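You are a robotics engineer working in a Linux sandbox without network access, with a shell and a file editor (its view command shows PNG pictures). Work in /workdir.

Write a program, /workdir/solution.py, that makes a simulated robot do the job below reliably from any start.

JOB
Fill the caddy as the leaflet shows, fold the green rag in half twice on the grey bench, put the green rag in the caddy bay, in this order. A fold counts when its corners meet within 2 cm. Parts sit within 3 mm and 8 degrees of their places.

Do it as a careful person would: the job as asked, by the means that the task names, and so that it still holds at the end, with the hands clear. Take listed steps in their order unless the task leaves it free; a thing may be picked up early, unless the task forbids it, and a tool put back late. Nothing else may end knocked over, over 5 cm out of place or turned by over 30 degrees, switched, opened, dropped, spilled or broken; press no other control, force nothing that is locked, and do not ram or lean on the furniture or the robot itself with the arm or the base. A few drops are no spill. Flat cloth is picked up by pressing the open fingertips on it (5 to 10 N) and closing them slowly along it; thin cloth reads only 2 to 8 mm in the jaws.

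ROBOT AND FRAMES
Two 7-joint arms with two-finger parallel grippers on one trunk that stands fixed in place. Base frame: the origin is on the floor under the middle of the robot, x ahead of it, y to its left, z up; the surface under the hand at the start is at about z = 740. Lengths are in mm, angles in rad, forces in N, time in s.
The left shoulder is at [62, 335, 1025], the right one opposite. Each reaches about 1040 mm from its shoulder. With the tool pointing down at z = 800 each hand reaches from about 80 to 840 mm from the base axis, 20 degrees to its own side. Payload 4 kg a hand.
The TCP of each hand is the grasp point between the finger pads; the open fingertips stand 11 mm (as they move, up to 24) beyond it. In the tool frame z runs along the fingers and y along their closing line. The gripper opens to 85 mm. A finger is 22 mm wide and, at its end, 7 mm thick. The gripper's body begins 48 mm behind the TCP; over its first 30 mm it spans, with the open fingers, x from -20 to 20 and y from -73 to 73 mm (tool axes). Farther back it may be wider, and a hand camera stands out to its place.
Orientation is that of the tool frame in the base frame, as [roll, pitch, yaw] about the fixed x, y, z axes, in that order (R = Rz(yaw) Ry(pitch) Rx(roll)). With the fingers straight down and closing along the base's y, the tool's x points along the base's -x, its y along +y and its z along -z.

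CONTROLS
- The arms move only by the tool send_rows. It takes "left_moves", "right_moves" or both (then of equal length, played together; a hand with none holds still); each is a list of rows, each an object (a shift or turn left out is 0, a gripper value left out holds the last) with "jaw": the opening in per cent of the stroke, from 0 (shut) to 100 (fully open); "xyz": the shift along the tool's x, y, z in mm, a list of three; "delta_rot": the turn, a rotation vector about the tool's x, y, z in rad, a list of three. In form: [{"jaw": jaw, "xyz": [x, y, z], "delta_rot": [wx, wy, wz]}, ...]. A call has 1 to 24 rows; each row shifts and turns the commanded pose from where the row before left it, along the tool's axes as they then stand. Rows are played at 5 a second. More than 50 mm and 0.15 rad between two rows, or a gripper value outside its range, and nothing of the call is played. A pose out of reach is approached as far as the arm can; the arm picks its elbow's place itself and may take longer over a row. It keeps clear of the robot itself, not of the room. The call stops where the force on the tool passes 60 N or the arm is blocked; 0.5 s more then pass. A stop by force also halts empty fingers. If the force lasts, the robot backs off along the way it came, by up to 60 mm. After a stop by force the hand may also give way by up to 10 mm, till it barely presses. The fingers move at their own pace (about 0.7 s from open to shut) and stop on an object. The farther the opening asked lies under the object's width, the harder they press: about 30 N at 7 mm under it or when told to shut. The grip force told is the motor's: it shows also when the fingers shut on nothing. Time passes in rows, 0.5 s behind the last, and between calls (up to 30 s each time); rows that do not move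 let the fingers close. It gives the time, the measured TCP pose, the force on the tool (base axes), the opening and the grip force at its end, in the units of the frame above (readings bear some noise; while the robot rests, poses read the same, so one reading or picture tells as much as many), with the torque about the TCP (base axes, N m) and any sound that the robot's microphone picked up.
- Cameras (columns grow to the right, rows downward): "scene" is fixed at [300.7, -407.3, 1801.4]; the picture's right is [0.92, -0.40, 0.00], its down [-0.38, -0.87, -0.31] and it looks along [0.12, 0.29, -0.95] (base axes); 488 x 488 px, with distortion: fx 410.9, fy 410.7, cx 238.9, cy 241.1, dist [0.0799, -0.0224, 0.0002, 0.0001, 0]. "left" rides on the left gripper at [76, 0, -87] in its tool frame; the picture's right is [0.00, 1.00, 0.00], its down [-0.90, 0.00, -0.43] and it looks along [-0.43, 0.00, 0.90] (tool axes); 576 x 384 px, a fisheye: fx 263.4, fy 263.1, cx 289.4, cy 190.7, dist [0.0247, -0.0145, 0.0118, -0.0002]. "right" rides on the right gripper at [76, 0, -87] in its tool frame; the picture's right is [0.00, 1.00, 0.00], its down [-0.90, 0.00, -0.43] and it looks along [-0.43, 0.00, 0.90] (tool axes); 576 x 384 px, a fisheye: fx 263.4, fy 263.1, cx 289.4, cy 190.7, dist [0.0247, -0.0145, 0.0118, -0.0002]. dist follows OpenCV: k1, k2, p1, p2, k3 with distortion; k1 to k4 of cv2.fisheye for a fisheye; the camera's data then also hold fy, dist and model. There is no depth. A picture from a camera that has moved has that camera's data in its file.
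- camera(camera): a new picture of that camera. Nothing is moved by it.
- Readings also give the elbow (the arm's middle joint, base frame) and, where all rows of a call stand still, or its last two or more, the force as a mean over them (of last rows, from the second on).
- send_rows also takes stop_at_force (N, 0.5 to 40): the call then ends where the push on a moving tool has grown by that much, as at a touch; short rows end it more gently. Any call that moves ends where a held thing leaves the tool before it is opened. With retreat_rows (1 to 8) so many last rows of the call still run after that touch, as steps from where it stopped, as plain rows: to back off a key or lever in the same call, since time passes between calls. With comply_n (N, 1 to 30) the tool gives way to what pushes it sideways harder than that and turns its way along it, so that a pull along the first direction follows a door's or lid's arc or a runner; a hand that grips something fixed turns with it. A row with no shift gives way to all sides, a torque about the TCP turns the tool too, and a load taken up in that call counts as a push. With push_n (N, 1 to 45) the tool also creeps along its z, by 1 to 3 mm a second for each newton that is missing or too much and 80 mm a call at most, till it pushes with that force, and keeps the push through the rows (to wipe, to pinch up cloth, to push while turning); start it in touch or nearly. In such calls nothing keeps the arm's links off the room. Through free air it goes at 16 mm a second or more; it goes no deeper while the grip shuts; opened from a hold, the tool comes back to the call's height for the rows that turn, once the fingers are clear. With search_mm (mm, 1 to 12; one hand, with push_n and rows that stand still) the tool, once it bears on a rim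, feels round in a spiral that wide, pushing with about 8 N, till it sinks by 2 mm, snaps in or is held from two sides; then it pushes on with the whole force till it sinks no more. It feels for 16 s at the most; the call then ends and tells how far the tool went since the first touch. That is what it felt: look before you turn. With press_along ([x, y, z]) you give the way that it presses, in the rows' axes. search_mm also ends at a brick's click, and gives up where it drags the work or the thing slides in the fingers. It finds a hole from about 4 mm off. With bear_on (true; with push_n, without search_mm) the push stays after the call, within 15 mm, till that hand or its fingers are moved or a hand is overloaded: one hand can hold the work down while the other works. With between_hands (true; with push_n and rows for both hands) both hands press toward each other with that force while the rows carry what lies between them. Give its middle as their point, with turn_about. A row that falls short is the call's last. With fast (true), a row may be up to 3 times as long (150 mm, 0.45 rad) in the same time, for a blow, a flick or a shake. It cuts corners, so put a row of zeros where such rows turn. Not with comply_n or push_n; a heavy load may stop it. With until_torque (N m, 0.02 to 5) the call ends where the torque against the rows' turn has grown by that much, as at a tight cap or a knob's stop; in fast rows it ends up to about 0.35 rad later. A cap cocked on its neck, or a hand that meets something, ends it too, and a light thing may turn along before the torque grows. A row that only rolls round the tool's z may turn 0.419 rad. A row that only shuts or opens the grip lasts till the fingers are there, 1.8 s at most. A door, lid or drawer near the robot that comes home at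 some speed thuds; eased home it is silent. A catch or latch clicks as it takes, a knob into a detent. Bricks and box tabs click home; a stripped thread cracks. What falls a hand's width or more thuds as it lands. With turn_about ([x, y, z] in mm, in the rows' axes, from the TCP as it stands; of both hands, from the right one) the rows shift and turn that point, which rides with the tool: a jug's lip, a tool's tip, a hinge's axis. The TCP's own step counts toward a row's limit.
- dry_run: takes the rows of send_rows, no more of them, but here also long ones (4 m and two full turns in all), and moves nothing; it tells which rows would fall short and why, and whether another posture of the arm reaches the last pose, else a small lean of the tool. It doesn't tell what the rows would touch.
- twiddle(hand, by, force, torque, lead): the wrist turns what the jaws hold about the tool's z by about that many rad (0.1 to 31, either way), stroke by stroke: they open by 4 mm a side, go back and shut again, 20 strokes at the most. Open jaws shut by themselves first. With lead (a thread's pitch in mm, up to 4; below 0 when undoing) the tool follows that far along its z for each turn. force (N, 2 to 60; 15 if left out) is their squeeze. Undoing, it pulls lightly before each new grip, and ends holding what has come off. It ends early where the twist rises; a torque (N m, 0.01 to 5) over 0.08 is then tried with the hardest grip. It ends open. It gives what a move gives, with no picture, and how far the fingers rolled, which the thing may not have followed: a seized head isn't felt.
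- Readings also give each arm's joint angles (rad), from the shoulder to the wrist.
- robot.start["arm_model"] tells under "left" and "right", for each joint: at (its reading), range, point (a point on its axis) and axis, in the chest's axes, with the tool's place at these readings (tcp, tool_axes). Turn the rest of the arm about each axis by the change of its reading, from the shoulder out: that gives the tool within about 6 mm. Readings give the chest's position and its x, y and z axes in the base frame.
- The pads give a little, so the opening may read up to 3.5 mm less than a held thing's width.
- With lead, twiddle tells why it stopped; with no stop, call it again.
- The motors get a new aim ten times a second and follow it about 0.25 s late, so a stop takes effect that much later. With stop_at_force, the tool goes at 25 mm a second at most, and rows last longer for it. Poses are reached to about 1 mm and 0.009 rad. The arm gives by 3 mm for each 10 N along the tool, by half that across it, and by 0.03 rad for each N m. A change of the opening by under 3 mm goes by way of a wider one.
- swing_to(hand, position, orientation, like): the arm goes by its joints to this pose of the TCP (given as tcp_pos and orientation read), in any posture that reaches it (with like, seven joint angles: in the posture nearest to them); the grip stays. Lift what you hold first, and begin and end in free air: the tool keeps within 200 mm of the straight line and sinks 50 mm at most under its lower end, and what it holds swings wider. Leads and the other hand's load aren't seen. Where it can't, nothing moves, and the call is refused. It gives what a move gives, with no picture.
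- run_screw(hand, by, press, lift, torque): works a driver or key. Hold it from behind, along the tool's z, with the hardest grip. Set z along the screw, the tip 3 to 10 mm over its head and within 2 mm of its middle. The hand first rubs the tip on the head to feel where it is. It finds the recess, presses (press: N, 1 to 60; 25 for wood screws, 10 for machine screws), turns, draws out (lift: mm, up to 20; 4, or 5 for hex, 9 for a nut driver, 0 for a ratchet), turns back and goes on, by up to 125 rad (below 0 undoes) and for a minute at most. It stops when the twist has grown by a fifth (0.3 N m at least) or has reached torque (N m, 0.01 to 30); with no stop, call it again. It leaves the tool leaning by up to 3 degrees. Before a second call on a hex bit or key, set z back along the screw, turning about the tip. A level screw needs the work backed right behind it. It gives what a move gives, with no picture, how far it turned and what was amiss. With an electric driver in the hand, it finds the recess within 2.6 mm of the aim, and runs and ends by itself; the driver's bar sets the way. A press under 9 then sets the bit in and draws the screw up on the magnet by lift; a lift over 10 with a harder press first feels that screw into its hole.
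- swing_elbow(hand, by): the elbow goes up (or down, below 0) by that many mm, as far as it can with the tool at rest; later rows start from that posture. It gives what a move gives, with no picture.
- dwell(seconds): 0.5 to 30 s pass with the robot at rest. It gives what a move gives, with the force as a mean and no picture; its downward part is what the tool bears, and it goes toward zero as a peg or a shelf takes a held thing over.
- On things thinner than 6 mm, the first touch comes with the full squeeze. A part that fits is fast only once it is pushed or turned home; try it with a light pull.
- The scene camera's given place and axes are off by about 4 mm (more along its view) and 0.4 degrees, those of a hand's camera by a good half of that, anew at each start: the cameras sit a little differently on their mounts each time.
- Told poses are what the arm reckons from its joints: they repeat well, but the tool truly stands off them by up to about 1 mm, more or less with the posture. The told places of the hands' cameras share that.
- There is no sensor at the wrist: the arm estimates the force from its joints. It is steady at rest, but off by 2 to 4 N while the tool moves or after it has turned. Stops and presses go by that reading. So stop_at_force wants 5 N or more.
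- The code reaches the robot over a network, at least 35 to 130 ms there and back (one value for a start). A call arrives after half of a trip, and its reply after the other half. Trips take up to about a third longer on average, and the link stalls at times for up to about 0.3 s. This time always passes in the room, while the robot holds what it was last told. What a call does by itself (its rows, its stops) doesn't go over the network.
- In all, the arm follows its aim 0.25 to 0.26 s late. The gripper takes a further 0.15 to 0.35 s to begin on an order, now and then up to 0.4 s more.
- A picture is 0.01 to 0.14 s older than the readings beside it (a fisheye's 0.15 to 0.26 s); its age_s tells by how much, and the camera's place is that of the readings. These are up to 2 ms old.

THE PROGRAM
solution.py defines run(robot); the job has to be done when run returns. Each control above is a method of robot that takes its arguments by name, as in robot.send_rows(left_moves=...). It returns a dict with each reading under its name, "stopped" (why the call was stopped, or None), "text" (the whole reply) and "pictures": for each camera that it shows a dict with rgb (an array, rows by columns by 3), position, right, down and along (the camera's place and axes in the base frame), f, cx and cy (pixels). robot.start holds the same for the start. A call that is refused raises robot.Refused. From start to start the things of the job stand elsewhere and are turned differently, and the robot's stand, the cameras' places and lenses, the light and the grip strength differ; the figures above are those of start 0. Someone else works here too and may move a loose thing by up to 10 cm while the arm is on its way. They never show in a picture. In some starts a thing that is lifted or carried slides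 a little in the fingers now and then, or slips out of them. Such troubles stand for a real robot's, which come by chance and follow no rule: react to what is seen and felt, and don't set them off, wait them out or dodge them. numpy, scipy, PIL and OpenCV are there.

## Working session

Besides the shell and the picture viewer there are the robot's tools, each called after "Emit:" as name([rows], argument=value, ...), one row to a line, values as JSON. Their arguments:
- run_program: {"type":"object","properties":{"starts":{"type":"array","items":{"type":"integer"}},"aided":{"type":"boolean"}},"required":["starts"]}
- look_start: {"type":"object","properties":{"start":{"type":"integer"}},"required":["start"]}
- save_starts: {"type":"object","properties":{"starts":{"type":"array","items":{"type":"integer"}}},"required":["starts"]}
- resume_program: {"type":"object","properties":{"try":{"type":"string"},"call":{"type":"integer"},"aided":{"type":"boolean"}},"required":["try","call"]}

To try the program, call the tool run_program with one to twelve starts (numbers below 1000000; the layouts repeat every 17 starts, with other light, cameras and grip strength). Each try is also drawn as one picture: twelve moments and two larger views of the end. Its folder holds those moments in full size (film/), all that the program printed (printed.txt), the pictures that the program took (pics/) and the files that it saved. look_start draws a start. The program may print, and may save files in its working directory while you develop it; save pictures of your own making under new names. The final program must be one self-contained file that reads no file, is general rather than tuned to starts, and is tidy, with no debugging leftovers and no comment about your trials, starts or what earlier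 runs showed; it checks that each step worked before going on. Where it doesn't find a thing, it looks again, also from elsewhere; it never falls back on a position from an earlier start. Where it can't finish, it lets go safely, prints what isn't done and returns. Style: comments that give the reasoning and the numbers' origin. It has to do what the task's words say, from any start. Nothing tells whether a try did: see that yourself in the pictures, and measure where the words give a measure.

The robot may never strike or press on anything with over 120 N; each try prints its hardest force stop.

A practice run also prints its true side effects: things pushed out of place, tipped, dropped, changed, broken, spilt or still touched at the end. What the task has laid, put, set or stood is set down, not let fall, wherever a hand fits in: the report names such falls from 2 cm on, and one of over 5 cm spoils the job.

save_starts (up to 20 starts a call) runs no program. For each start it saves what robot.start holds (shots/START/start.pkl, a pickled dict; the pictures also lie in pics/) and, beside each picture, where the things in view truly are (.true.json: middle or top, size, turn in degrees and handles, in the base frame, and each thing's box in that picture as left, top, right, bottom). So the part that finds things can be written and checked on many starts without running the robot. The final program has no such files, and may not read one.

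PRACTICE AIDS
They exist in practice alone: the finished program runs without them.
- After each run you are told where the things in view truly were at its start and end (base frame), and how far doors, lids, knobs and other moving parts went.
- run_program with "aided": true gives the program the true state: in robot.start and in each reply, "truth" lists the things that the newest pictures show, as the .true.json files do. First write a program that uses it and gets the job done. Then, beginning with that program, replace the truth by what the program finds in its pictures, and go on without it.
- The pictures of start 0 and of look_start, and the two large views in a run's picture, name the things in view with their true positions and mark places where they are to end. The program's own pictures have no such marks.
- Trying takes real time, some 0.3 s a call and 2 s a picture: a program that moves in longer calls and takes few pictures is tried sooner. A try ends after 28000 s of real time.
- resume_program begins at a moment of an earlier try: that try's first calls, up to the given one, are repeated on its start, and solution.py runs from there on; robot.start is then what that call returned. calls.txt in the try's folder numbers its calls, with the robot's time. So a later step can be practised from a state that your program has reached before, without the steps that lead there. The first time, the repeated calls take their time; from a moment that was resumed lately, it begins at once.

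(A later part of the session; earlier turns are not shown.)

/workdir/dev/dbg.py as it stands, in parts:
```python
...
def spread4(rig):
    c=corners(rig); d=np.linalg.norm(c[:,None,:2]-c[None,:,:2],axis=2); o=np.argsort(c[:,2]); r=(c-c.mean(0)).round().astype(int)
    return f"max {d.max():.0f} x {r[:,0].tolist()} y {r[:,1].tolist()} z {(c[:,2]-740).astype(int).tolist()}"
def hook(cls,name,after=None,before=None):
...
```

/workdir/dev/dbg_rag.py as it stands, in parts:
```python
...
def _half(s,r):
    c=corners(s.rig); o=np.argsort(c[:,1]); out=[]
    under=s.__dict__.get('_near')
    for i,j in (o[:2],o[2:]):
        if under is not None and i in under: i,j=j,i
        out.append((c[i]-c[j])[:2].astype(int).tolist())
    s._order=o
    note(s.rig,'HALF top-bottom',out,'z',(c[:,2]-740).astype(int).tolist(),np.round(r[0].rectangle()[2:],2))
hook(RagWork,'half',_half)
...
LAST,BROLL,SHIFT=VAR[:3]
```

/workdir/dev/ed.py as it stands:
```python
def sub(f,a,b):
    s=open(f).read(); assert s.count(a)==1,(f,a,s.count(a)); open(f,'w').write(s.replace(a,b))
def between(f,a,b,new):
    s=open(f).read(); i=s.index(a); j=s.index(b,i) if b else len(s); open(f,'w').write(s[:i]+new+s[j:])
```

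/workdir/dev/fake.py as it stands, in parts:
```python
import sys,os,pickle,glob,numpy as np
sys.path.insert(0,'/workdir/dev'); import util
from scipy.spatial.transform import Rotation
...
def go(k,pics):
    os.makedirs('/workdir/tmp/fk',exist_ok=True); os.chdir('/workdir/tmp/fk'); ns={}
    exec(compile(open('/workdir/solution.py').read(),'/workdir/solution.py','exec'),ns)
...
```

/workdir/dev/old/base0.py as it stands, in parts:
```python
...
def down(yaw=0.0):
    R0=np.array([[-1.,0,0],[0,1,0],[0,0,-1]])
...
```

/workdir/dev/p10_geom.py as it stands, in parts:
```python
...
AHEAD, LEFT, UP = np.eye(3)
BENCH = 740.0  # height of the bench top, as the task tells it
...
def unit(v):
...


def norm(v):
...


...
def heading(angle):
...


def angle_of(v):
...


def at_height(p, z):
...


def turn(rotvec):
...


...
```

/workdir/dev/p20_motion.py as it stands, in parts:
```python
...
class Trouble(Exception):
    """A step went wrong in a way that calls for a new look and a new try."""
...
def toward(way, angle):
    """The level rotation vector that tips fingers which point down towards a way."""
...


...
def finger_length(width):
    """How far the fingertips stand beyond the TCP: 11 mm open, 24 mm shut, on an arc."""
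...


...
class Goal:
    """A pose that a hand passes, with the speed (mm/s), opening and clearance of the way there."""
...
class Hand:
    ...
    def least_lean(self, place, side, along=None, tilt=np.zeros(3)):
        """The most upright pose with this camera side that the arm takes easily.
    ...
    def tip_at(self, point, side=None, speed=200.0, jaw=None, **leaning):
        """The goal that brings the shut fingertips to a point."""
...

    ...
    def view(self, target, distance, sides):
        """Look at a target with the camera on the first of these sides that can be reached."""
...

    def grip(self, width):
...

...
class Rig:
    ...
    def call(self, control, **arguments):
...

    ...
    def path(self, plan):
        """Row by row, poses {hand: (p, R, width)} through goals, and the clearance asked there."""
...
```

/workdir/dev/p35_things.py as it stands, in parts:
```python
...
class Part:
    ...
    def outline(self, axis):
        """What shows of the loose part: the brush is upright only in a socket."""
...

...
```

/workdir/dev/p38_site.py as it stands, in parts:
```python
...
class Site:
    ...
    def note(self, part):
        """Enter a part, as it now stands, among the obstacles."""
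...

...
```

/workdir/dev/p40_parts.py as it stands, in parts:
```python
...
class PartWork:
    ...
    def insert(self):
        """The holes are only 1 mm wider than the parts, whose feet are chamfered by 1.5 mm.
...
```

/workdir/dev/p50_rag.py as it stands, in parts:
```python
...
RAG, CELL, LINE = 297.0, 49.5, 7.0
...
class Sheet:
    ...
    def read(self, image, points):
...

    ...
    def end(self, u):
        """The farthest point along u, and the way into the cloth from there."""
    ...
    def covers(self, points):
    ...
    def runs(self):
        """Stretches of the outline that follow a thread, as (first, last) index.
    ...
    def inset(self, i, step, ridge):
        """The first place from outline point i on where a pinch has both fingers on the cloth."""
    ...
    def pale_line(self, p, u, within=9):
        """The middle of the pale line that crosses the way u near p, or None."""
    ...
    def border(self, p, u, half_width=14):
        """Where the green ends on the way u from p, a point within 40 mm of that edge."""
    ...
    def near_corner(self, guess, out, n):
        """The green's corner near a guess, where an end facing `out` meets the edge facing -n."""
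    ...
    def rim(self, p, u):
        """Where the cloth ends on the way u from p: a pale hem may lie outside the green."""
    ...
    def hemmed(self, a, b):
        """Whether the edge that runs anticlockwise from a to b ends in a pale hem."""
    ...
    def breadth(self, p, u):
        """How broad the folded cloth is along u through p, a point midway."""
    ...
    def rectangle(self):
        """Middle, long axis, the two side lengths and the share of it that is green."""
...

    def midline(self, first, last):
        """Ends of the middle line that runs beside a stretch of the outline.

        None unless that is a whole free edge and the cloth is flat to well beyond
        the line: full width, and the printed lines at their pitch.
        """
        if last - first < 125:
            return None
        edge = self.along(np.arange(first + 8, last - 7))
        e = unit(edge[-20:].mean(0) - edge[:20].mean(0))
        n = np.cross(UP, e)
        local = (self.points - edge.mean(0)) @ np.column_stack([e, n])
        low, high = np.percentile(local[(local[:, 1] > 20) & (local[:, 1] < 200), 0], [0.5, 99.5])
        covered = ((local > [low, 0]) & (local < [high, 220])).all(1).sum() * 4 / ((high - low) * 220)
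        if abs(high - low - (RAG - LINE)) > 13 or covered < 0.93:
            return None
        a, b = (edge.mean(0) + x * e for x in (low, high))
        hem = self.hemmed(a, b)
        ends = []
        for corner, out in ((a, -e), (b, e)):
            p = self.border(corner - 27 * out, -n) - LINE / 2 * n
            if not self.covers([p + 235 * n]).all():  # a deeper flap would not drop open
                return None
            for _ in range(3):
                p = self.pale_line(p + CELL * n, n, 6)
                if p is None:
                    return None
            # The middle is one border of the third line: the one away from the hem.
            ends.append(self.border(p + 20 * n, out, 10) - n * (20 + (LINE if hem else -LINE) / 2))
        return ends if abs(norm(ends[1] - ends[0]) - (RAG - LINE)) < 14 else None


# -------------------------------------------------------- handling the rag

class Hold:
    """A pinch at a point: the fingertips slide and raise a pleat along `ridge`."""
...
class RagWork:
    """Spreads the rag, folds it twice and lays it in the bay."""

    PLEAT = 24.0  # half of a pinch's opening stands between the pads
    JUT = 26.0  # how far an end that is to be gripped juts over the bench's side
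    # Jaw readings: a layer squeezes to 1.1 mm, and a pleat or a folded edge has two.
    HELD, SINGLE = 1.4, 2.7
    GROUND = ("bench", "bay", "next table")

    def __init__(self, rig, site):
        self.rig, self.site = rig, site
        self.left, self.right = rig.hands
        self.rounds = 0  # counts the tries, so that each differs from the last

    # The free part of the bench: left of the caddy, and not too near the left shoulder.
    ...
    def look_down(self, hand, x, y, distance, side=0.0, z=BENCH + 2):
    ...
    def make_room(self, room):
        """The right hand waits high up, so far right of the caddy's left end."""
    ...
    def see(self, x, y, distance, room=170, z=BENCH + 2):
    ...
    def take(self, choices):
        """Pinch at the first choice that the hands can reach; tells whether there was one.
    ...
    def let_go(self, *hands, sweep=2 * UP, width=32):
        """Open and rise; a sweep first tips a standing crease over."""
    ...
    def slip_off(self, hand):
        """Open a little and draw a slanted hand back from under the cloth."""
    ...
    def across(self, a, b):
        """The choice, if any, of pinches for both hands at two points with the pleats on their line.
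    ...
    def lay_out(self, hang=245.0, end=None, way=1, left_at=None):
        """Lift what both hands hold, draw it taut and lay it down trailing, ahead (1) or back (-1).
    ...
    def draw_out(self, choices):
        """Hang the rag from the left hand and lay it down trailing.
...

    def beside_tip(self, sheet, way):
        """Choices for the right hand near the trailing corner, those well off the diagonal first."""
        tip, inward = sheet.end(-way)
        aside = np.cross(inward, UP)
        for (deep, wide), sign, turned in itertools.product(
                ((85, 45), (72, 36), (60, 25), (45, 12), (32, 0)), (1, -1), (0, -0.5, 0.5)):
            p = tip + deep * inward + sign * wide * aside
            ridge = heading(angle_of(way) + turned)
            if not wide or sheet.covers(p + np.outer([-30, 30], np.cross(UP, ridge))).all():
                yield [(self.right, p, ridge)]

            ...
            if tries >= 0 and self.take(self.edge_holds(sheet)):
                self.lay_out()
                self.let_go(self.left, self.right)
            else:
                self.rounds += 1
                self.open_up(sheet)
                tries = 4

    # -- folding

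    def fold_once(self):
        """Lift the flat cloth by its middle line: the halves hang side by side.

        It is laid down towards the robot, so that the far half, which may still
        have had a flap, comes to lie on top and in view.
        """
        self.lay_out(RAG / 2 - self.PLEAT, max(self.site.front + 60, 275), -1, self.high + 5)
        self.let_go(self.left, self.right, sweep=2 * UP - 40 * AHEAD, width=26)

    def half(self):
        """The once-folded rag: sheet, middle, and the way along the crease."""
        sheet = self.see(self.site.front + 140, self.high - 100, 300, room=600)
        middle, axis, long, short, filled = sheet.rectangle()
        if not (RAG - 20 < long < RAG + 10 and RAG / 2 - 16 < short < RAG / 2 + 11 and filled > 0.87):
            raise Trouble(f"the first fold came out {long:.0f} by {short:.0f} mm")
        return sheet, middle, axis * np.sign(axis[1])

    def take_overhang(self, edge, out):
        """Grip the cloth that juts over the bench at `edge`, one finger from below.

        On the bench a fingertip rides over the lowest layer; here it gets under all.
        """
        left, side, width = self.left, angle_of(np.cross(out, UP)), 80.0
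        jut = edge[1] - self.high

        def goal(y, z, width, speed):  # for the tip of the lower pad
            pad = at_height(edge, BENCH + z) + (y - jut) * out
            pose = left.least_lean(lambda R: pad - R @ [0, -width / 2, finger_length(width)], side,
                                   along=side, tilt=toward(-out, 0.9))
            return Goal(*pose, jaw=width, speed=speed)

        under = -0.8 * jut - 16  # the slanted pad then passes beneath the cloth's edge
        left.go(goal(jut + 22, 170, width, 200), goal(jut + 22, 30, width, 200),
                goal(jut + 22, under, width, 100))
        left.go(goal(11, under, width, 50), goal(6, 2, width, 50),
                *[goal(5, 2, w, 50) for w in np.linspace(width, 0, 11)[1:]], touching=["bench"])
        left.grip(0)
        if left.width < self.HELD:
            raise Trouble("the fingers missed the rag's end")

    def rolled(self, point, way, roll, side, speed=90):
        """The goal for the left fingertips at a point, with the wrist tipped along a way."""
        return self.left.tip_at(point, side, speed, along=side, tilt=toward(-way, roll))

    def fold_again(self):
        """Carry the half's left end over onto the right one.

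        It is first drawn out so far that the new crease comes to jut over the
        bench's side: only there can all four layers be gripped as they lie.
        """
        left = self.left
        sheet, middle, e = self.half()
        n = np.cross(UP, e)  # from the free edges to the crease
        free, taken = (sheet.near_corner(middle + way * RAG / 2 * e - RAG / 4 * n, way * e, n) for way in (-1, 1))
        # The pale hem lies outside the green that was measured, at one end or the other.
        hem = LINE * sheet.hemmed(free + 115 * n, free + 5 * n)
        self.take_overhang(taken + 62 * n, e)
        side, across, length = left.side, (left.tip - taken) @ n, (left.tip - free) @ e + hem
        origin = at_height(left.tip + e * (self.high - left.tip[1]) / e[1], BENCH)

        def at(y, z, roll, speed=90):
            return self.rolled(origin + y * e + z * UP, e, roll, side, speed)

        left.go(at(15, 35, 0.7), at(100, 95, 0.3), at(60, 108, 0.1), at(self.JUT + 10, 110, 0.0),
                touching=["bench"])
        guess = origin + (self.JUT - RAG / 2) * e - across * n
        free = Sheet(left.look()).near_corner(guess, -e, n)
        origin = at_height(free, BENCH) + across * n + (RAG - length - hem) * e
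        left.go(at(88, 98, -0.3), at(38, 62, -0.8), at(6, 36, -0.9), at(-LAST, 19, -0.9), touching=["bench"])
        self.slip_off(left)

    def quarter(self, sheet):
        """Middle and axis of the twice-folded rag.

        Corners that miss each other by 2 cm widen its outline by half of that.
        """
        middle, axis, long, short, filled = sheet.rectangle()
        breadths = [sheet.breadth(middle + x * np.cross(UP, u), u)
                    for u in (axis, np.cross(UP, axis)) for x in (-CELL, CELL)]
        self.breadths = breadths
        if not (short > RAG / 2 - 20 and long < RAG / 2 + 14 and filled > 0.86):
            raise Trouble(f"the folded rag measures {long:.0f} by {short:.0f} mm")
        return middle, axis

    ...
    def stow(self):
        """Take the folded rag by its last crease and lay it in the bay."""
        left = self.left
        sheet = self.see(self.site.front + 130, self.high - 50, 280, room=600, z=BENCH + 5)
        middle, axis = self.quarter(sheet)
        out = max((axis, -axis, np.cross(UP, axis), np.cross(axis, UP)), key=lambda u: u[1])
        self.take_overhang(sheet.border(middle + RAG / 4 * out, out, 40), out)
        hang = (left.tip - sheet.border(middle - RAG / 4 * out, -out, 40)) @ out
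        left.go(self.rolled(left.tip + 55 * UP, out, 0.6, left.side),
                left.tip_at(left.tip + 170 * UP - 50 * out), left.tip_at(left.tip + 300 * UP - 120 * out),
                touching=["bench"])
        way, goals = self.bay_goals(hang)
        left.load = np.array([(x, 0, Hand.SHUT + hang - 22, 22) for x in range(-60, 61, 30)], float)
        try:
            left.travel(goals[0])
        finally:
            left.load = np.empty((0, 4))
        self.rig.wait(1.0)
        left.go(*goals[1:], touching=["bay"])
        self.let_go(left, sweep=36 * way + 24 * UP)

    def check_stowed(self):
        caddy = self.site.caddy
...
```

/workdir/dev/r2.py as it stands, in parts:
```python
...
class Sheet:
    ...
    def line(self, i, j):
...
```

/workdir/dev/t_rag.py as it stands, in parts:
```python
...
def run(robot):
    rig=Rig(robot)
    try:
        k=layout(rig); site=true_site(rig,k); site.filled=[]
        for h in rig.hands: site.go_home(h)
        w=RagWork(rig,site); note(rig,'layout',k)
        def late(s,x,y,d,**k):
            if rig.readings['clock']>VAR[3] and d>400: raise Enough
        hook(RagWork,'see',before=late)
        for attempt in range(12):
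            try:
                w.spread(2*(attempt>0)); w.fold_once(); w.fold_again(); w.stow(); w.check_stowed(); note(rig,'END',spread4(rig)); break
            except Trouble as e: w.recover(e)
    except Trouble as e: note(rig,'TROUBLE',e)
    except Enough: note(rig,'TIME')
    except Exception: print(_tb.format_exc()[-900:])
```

```bash
cd /workdir/dev; cp p50_rag.py old/p50_rag_v6.py; cat > /tmp/e1.py <<'E'
import sys; sys.path.insert(0,'/workdir/dev')
from ed import sub
f='p50_rag.py'
s=open(f).read()
def between(a,b,new):
    global s
    i=s.index(a); j=s.index(b,i) if b else len(s)
    s=s[:i]+new+s[j:]
between('    def midline(self, first, last):','# -------------------------------------------------------- handling the rag','''    def midline(self, first, last):
        """Ends of the middle line that runs beside a stretch of the outline.

        None unless that is a whole free edge and the cloth is flat to well beyond
        the line: full width, square corners and the printed lines at their pitch.
        """
        if last - first < 125:
            return None
        edge = self.along(np.arange(first + 8, last - 7))
        e = unit(edge[-20:].mean(0) - edge[:20].mean(0))
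        n = np.cross(UP, e)
        local = (self.points - edge.mean(0)) @ np.column_stack([e, n])
        low, high = np.percentile(local[(local[:, 1] > 20) & (local[:, 1] < 200), 0], [0.5, 99.5])
        covered = ((local > [low, 0]) & (local < [high, 220])).all(1).sum() * 4 / ((high - low) * 220)
        if abs(high - low - (RAG - LINE)) > 13 or covered < 0.93:
            return None
        a, b = (edge.mean(0) + x * e for x in (low, high))
        hem = self.hemmed(a, b)
        ends = []
        for corner, out in ((a, -e), (b, e)):
            cut = ((self.near_corner(corner, out, n) - self.outline) @ unit(out - n)).min()
            p = self.border(corner - 27 * out, -n) - LINE / 2 * n
            # Neither a corner that is tucked under nor a deep far flap would drop open.
            if cut > 5 or not self.covers([p + 235 * n]).all():
                return None
            for _ in range(3):
                p = self.pale_line(p + CELL * n, n, 6)
                if p is None:
                    return None
            # The middle is one border of the third line: the one away from the hem.
            ends.append(self.rim(p + 20 * n, out) - n * (20 + (LINE if hem else -LINE) / 2))
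        return ends if abs(norm(ends[1] - ends[0]) - RAG) < 16 else None


''')
between('    def beside_tip(self','    # -- folding','''    def take_apex(self, sheet):
        """Pinch the top layer alone at the corner that trails from the right hand's."""
        left = self.left
        tip, inward = sheet.end(-AHEAD)
        edge = unit((tip - self.right.tip) * [1, 1, 0])
        inward = np.cross(UP, edge) * np.sign(np.cross(UP, edge) @ inward)
        side = min(angle_of(edge) % (2 * np.pi), 2.0)  # the wrist turns no farther
        # A pinch may take the layer beneath as well. It would again at the same pleat.
        for back, deep in ((20, 30), (24, 95), (85, 32)):
            if left.width < 20:
                self.let_go(left, width=Hold.WIDTH)
            place = tip - back * edge + deep * inward
            if not self.take([(left, place, heading(side - turned), toward(-LEFT, lean))]
                             for turned, lean in ((0, 0), (0.4, 0.2), (0.4, 0.4))):
                return False
            if left.width < self.SINGLE:
                break
        return True

    def open_up(self, sheet):
        """Get two neighbouring corners into the hands and lay the rag down from them.

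        Whatever hangs lowest is a corner, and it trails last when the rag is laid
        down. Hung from one place, that gives a first corner; hung taut between
        that place and this corner, it gives one of the corner's neighbours.
        """
        left, right = self.left, self.right
        if sheet.middle[1] < self.low + 60:
            self.make_room(600)
        first, way = self.draw_out(self.ends(sheet))
        if self.rounds == 1 or left.width > self.BUNCH:  # the pinch may have kept folds together
            self.let_go(left)
            sheet = self.see(*(first + 170 * way)[:2], 480)
            first, way = self.draw_out(itertools.chain(self.tail(left, sheet, way, -1), self.ends(sheet)))
        if self.take(self.tail(right, self.look_down(right, *(first + 130 * way)[:2], 380, 0.6), way, 1)):
            self.lay_out()
            self.let_go(left)
            sheet = self.look_down(left, self.near + 140, right.tip[1] + 200, 480)
            if sheet.area < 0.62 * RAG ** 2 and self.take_apex(sheet):
                self.lay_out()
        self.let_go(*[hand for hand in self.rig.hands if hand.width < 20])

    @staticmethod
    def tail(hand, sheet, way, sense):
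        """Choices for a pinch at the end that has trailed."""
        tip, inward = sheet.end(-way)
        for angle in (0, 0.6, -0.6, np.pi):
            yield [(hand, tip + 32 * inward, turn(UP * angle) @ inward * sense)]

    @staticmethod
    def near_runs(sheet):
        """The outline's straight stretches that face the robot, the longest first."""
        for first, last in sorted(sheet.runs(), key=lambda run: run[0] - run[1]):
            e = unit(sheet.along(last) - sheet.along(first))
            if e[1] < -0.6:
                yield first, last, e

    def edge_holds(self, sheet):
        """Choices of pinches at both ends of the near edge."""
        for first, last, e in self.near_runs(sheet):
            a, b = sheet.inset(first, 1, e), sheet.inset(last, -1, e)
            if last - first > 85 and a is not None and b is not None:
                yield from self.across(a, b)

    def middle_holds(self, sheet):
        """Choices of pinches at both ends of the middle line, if the cloth is flat."""
        for first, last, e in self.near_runs(sheet):
            ends = sheet.midline(first, last)
            if ends:
                # The half that lands first goes round the outside of the bend; it is given that much more.
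                shift = SHIFT * np.cross(UP, e)
                yield from self.across(ends[0] + self.INSET * e + shift, ends[1] - self.INSET * e + shift)

    def spread(self):
        """Work the rag flat, till the hands hold its middle line.

        Once it is open, some tries are spent on hanging it from the edge that
        has trailed: each lets the folds along the other edge drop out.
        """
        while self.rounds < self.ROUNDS:
            sheet = self.see(self.near + 155, self.mid, 510)
            if self.take(self.middle_holds(sheet)):
                return
            self.tries -= 1
            if self.tries >= 0 and self.take(self.edge_holds(sheet)):
                self.lay_out()
                self.let_go(self.left, self.right)
            else:
                self.rounds += 1
                self.open_up(sheet)
                self.tries = 5
        raise Trouble("the rag could not be spread")

''')
between('    def fold_once(self):','    def rolled(self','''    def fold_once(self):
        """Lift the flat cloth by its middle line: the halves hang side by side.

        It is laid down towards the robot, so that the far half, which may still
        have had a flap, comes to lie on top and in view.
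        """
        self.tries = 0
        self.lay_out(RAG / 2 - self.PLEAT, max(self.site.front + 60, 275), -1,
                     self.high + self.JUT - self.INSET)
        self.let_go(self.left, self.right, sweep=2 * UP - 40 * AHEAD, width=26)

    def half(self):
        """The once-folded rag: sheet, middle, and the way along the crease."""
        sheet = self.see(self.site.front + 140, self.high - 100, 300, room=600)
        middle, axis, long, short, filled = sheet.rectangle()
        e = axis * np.sign(axis[1])
        if not (RAG - 35 < long < RAG + 10 and RAG / 2 - 16 < short < RAG / 2 + 11 and filled > 0.87):
            raise Trouble(f"the first fold came out {long:.0f} by {short:.0f} mm")
        self.breadths = [sheet.breadth(middle + x * e, np.cross(UP, e)) for x in (-115, 0, 90)]
        return sheet, middle, e

    def take_overhang(self, edge, out, jut):
        """Grip the cloth that juts over the bench at `edge`, one finger from below.

        On the bench a fingertip rides over the lowest layer; here it gets under all.
        """
        left, side, width = self.left, angle_of(np.cross(out, UP)), 80.0
        origin = at_height(edge + out * (self.high - edge[1]) / out[1], BENCH)

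        def goal(y, z, width, speed):  # for the tip of the lower pad
            pad = origin + y * out + z * UP
            pose = left.least_lean(lambda R: pad - R @ [0, -width / 2, finger_length(width)], side,
                                   along=side, tilt=toward(-out, 0.9))
            return Goal(*pose, jaw=width, speed=speed)

        under = max(-0.8 * jut - 18, -48)  # the slanted pad then passes beneath the cloth's edge
        left.go(goal(jut + 22, 170, width, 200), goal(jut + 22, 30, width, 200),
                goal(jut + 22, under, width, 100))
        left.go(goal(7, under, width, 50), goal(5, 2, width, 50),
                *[goal(5, 2, w, 50) for w in np.linspace(width, 0, 11)[1:]], touching=["bench"])
        left.grip(0)
        if left.width < self.HELD:
            raise Trouble("the fingers missed the rag's end")

''')
s=s.replace('''        self.take_overhang(taken + 62 * n, e)
''','''        self.take_overhang(taken + 62 * n, e, RAG - hem - (self.high - (free + 62 * n)[1]) / e[1])
''')
s=s.replace('''        self.slip_off(left)

    def quarter''','''        self.slip_off(left)
        self.stroke(at_height(free, BENCH), unit(-e - n), side)

    def stroke(self, corner, out, side):
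        """Pass the shut fingertips just over the stack's corner: that lays a curled tip down."""
        left = self.left
        with contextlib.suppress(Blocked):
            left.go(left.tip_at(corner - 45 * out + 70 * UP, side, jaw=0),
                    *[left.tip_at(corner + x * out + z * UP, side, speed)
                      for x, z, speed in ((-45, 20, 120), (-24, 10, 60), (-2, 9, 60), (-2, 70, 150))],
                    touching=self.GROUND)

    def quarter''')
s=s.replace('''        if not (short > RAG / 2 - 20 and long < RAG / 2 + 14 and filled > 0.86):
            raise Trouble(f"the folded rag measures {long:.0f} by {short:.0f} mm")''','''        if not (short > RAG / 2 - 14 and long < RAG / 2 + 11 and filled > 0.88 and max(breadths) < RAG / 2 + 8):
            raise Trouble(f"the folded rag measures {max(long, *breadths):.0f} by {short:.0f} mm")''')
s=s.replace('''        self.take_overhang(sheet.border(middle + RAG / 4 * out, out, 40), out)
''','''        crease = sheet.border(middle + RAG / 4 * out, out, 40)
        self.take_overhang(crease, out, crease[1] - self.high)
''')
s=s.replace('''        self.let_go(left, sweep=36 * way + 24 * UP)
''','''        self.let_go(left, sweep=36 * way + 24 * UP)
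        self.stroke(self.site.caddy.bay + RAG / 4 * (np.cross(way, UP) - way), unit(np.cross(way, UP) - way), left.side)
''')
s=s.replace('''    JUT = 26.0  # how far an end that is to be gripped juts over the bench's side
''','''    JUT = 24.0  # so far an end juts over the bench's side to be gripped; more would droop
    INSET = 23.0  # from the cloth's side to the middle of a pad that is wholly on it
    ROUNDS = 20
''').replace("HELD, SINGLE = 1.4, 2.7","HELD, SINGLE, BUNCH = 1.4, 2.7, 3.4").replace('''        self.rounds = 0  # counts the tries, so that each differs from the last
''','''        self.rounds = 0  # counts the fresh beginnings, so that each differs from the last
        self.tries = 0  # how often it may yet be hung from its near edge
''')
open(f,'w').write(s)
E
python3 /tmp/e1.py; cat fake.py; grep -n "def retreat" -A25 p38_site.py
```

```text
import sys,os,pickle,glob,numpy as np
sys.path.insert(0,'/workdir/dev'); import util
from scipy.spatial.transform import Rotation
class FakeRobot:
    """kinematics only; pictures come from a list of saved files"""
    class Refused(Exception): pass
    def __init__(s,ns,k,pics):
        s.ns=ns; s.start=util.start(k); s.truth=[t for t in pickle.load(open('/workdir/tmp/lay.pkl','rb'))[k].values()]; s.start['truth']=s.truth
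        s.r={k:v for k,v in s.start.items() if k not in('pictures','arm_model')}; s.pics=list(pics); s.rig=ns['Rig'](s); s.held=2.6
    def out(s,**k): return {**s.r,'stopped':None,'text':'','pictures':{},**k}
    def dwell(s,seconds): s.r['clock']+=seconds; return s.out()
    def swing_to(s,hand,position,orientation,like): s.r[hand+'_joint angles']=like; return s.out()
    def swing_elbow(s,hand,by): return s.out()
    def camera(s,camera):
        x=pickle.load(open(s.pics.pop(0) if len(s.pics)>1 else s.pics[0],'rb')); 
        if isinstance(x,tuple): s.r['truth']=x[1]+[t for t in s.truth if t['name'] not in [a['name'] for a in x[1]]]
        return s.out(pictures={camera:x[0] if isinstance(x,tuple) else x})
    def send_rows(s,stop_at_force=None,fast=False,**a):
        for h in s.rig.hands:
            rows=a.get(h.name+'_moves') or []; n=h.name; assert len(rows)<=24
            if stop_at_force: rows=rows[:2]
            p=np.array(s.r[n+'_tcp_pos']); R=Rotation.from_euler('xyz',s.r[n+'_orientation']).as_matrix(); q=np.array(s.r[n+'_joint angles'])
            for row in rows:
                d=np.array(row.get('xyz',[0,0,0.])); w=np.array(row.get('delta_rot',[0,0,0.])); assert np.linalg.norm(d)<=50*(1+2*fast) and np.linalg.norm(w)<=.15*(1+2*fast),row
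                p=p+R@d; R=R@Rotation.from_rotvec(w).as_matrix()
                if 'jaw' in row: assert 0<=row['jaw']<=100; s.r[n+'_gripper_width']=max(row['jaw']*.85,s.held)
            if rows:
                q2=h.posture(p,R); q=q if q2 is None else q2
                s.r.update({n+'_tcp_pos':p.tolist(),n+'_orientation':Rotation.from_matrix(R).as_euler('xyz').tolist(),n+'_joint angles':q.tolist(),n+'_elbow':h.arm.forward(q)[2][3].tolist()})
        s.r['clock']+=.2*max(len(a.get(k) or []) for k in('left_moves','right_moves'))+.5
        return s.out(stopped='as was asked' if stop_at_force else None)
def go(k,pics):
    os.makedirs('/workdir/tmp/fk',exist_ok=True); os.chdir('/workdir/tmp/fk'); ns={}
    exec(compile(open('/workdir/solution.py').read(),'/workdir/solution.py','exec'),ns)
    ns['run'](FakeRobot(ns,k,[glob.glob('/workdir/runs/'+p+'*')[0] for p in pics])); print(open('out.txt').read())
if __name__=='__main__': go(int(sys.argv[1]),sys.argv[2:])
38:    def retreat(self, but=None):
39-        """Bring the hands home from wherever they are; what blocks them is left in short steps."""
40-        hands = [hand for hand in reversed(self.rig.hands) if hand is not but]
41-        for _ in range(8):
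42-            for hand in [hand for hand in hands if hand.tip[2] > BENCH + 40]:
43-                with contextlib.suppress(Trouble):
44-                    self.go_home(hand)
45-                    hands.remove(hand)
46-            if not hands:
47-                return
48-            for hand in hands:
49-                other = next(other for other in self.rig.hands if other is not hand)
50-                away, back = unit((hand.p - other.p) * [1, 1, 0]), -hand.R[:, 2]
51-                for way in (back + away / 3, UP, UP + away, away, unit(hand.shoulder - hand.p)):
52-                    with contextlib.suppress(Trouble):
53-                        hand.go(hand.shifted(50 * unit(way), 120), touching=["bench", "bay"])
54-                        break
55-
56-    def looks(self, hand, places, distance, sides):
57-        """Views of places (behind the bench's front, y), as far as the hand can take them."""
58-        for x, y in places:
59-            with contextlib.suppress(Blocked):
60-                yield hand.view(np.array([self.front + x, y, BENCH]), distance, sides)
61-
62-    def find_bench(self, left, right):
63-        """Each edge is sought outwards from under the hands."""
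```

```bash
cd /workdir/dev; export OMP_NUM_THREADS=1; python3 - <<'E'
from ed import sub
sub('p50_rag.py','''                self.rounds += 1
                self.open_up(sheet)
                self.tries = 5
''','''                self.rounds, self.tries = self.rounds + 1, 5
                self.open_up(sheet)
''')
sub('t_rag.py','w.spread(2*(attempt>0))','w.spread()')
sub('dbg_rag.py',"np.round(r[0].rectangle()[2:],2))","np.round(r[0].rectangle()[2:],2),np.round(s.breadths).astype(int).tolist())")
s=open('dbg_rag.py').read()
s+='''
def _peek(s,r,*a):
    s.rig.call('camera',camera='left'); note(s.rig,'stroked',spread4(s.rig))
def _peek0(s,*a):
    s.rig.call('camera',camera='left'); note(s.rig,'unstroked',spread4(s.rig))
hook(RagWork,'stroke',_peek,_peek0)
hook(RagWork,'take_overhang',lambda s,r,e,o,j: note(s.rig,'OVER jut',round(j),s.left.width))
'''
open('dbg_rag.py','w').write(s)
E
grep -n "truth" dbg.py | head -3
./var.sh "[5,0,9,470]" p30_sight.py p35_things.py p38_site.py p50_rag.py dbg_rag.py t_site.py t_rag.py; python3 fake.py 7 053_start7/v006 053_start7/v007 051_start10/v010 053_start0/v009  051_start10/v012 | cut -c1-200 | head -30;  python3 fake.py 0 053_start0/v011 053_start0/v002 053_start0/v003 051_start0/v003 051_start0/v004 | cut -c1-200 | head -12
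```

```text
14:    for t in rep.get('truth') or []: _TRUTH[t['name']]=t
17:        extra=[k+': '+str(v) for k,v in rep.items() if not k.startswith(('head pan','left_','right_','chest','truth','pictures','text','stopped','clock')) and 'joints allow' not in k and not k.startswith(('stop','hardest'))]
23:        _K[0]+=1; _pickle.dump((rep['pictures'][a['camera']],rep.get('truth'),{**{k:v for k,v in self.readings.items() if k.startswith(('left_','right_'))},'mount':getattr(self,a['camera']).mount if a['camera']!='scene' else None}),open(f"v{_K[0]:03d}_{_N[0]}{a['camera'][0]}.pkl",'wb'))
[5 v0 t=14] layout 7
[14 v1 t=27] pinch 6.5 L w2.6 c0@71 R w2.6 c1@69
[14 v1 t=27] FOLD1 1.6 [157, 153, -65, -65]
[20 v1 t=39] laid span 248 open 0.87 2.6 2.6
[26 v2 t=51] HALF top-bottom [[8, 8], [5, 3]] z [-20, 2, 1, -19] [271.  144.1   0.9] [148, 148, 149]
[29 v2 t=60] OVER jut 40 2.6
[33 v3 t=67] held 2.6 fixed-moved [-8, -7, 0] max 173 x [9, 1, -10, -1] y [87, 78, -85, -80] z [140, 132, 8, 1]
[35 v3 t=70] off fixed-moved [-8, -7, 0] max 173 x [9, 1, -10, -1] y [87, 78, -85, -80] z [140, 132, 8, 1]
[36 v4 t=70] unstroked max 15 x [-10, 2, 4, 4] y [2, 0, 0, -2] z [11, 1, 2, 4]
[38 v5 t=74] stroked max 11 x [-4, 5, 4, -4] y [-2, 2, 4, -4] z [8, 9, 10, 20]
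trying again: the folded rag measures 156 by 149 mm
[49 v7 t=86] OPEN
trying again: the hand finds no place to take the rag
[58 v8 t=97] OPEN
[64 v8 t=110] pinch 6.5 L w2.6 c3@181
[78 v10 t=140] OPEN
[84 v10 t=152] pinch 6.5 L w2.6 c3@193
[98 v12 t=182] OPEN
trying again: the hand finds no place to take the rag
[107 v13 t=193] OPEN
trying again: the hand finds no place to take the rag
[116 v14 t=205] OPEN
trying again: the hand finds no place to take the rag
[125 v15 t=216] OPEN
[131 v15 t=229] pinch 6.5 L w2.6 c3@192
[145 v17 t=258] OPEN
[151 v17 t=272] pinch 6.5 L w2.6 c3@181
[165 v19 t=302] OPEN
[171 v19 t=315] pinch 6.5 L w2.6 c3@188
[184 v21 t=340] OPEN
[5 v0 t=13] layout 0
[9 v1 t=17] OPEN
[15 v1 t=30] pinch 6.5 L w2.6 c0@40
[31 v2 t=65] pinch 6.5 L w2.6 c3@43
[43 v3 t=89] pinch 6.5 R w2.6 c1@70
[49 v3 t=104] laid span 206 open 0.4 2.6 2.6
[60 v4 t=121] pinch 6.5 L w2.6 c1@29
[66 v4 t=136] laid span 165 open 0.49 2.6 2.6
[77 v5 t=155] pinch 6.5 L w2.6 c2@42 R w2.6 c3@41
[83 v5 t=169] laid span 253 open 0.66 2.6 2.6
[94 v6 t=188] pinch 6.5 L w2.6 c2@42 R w2.6 c3@41
[100 v6 t=201] laid span 253 open 0.66 2.6 2.6
```

```bash
cd /workdir/dev; python3 - <<'E'
from ed import sub
sub('t_rag.py',"note(rig,'END',spread4(rig)); break","note(rig,'END',spread4(rig))")
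E
./var.sh "[5,0,9,560]" p30_sight.py p35_things.py p38_site.py p50_rag.py dbg_rag.py t_site.py t_rag.py
```

```text
(no output)
```

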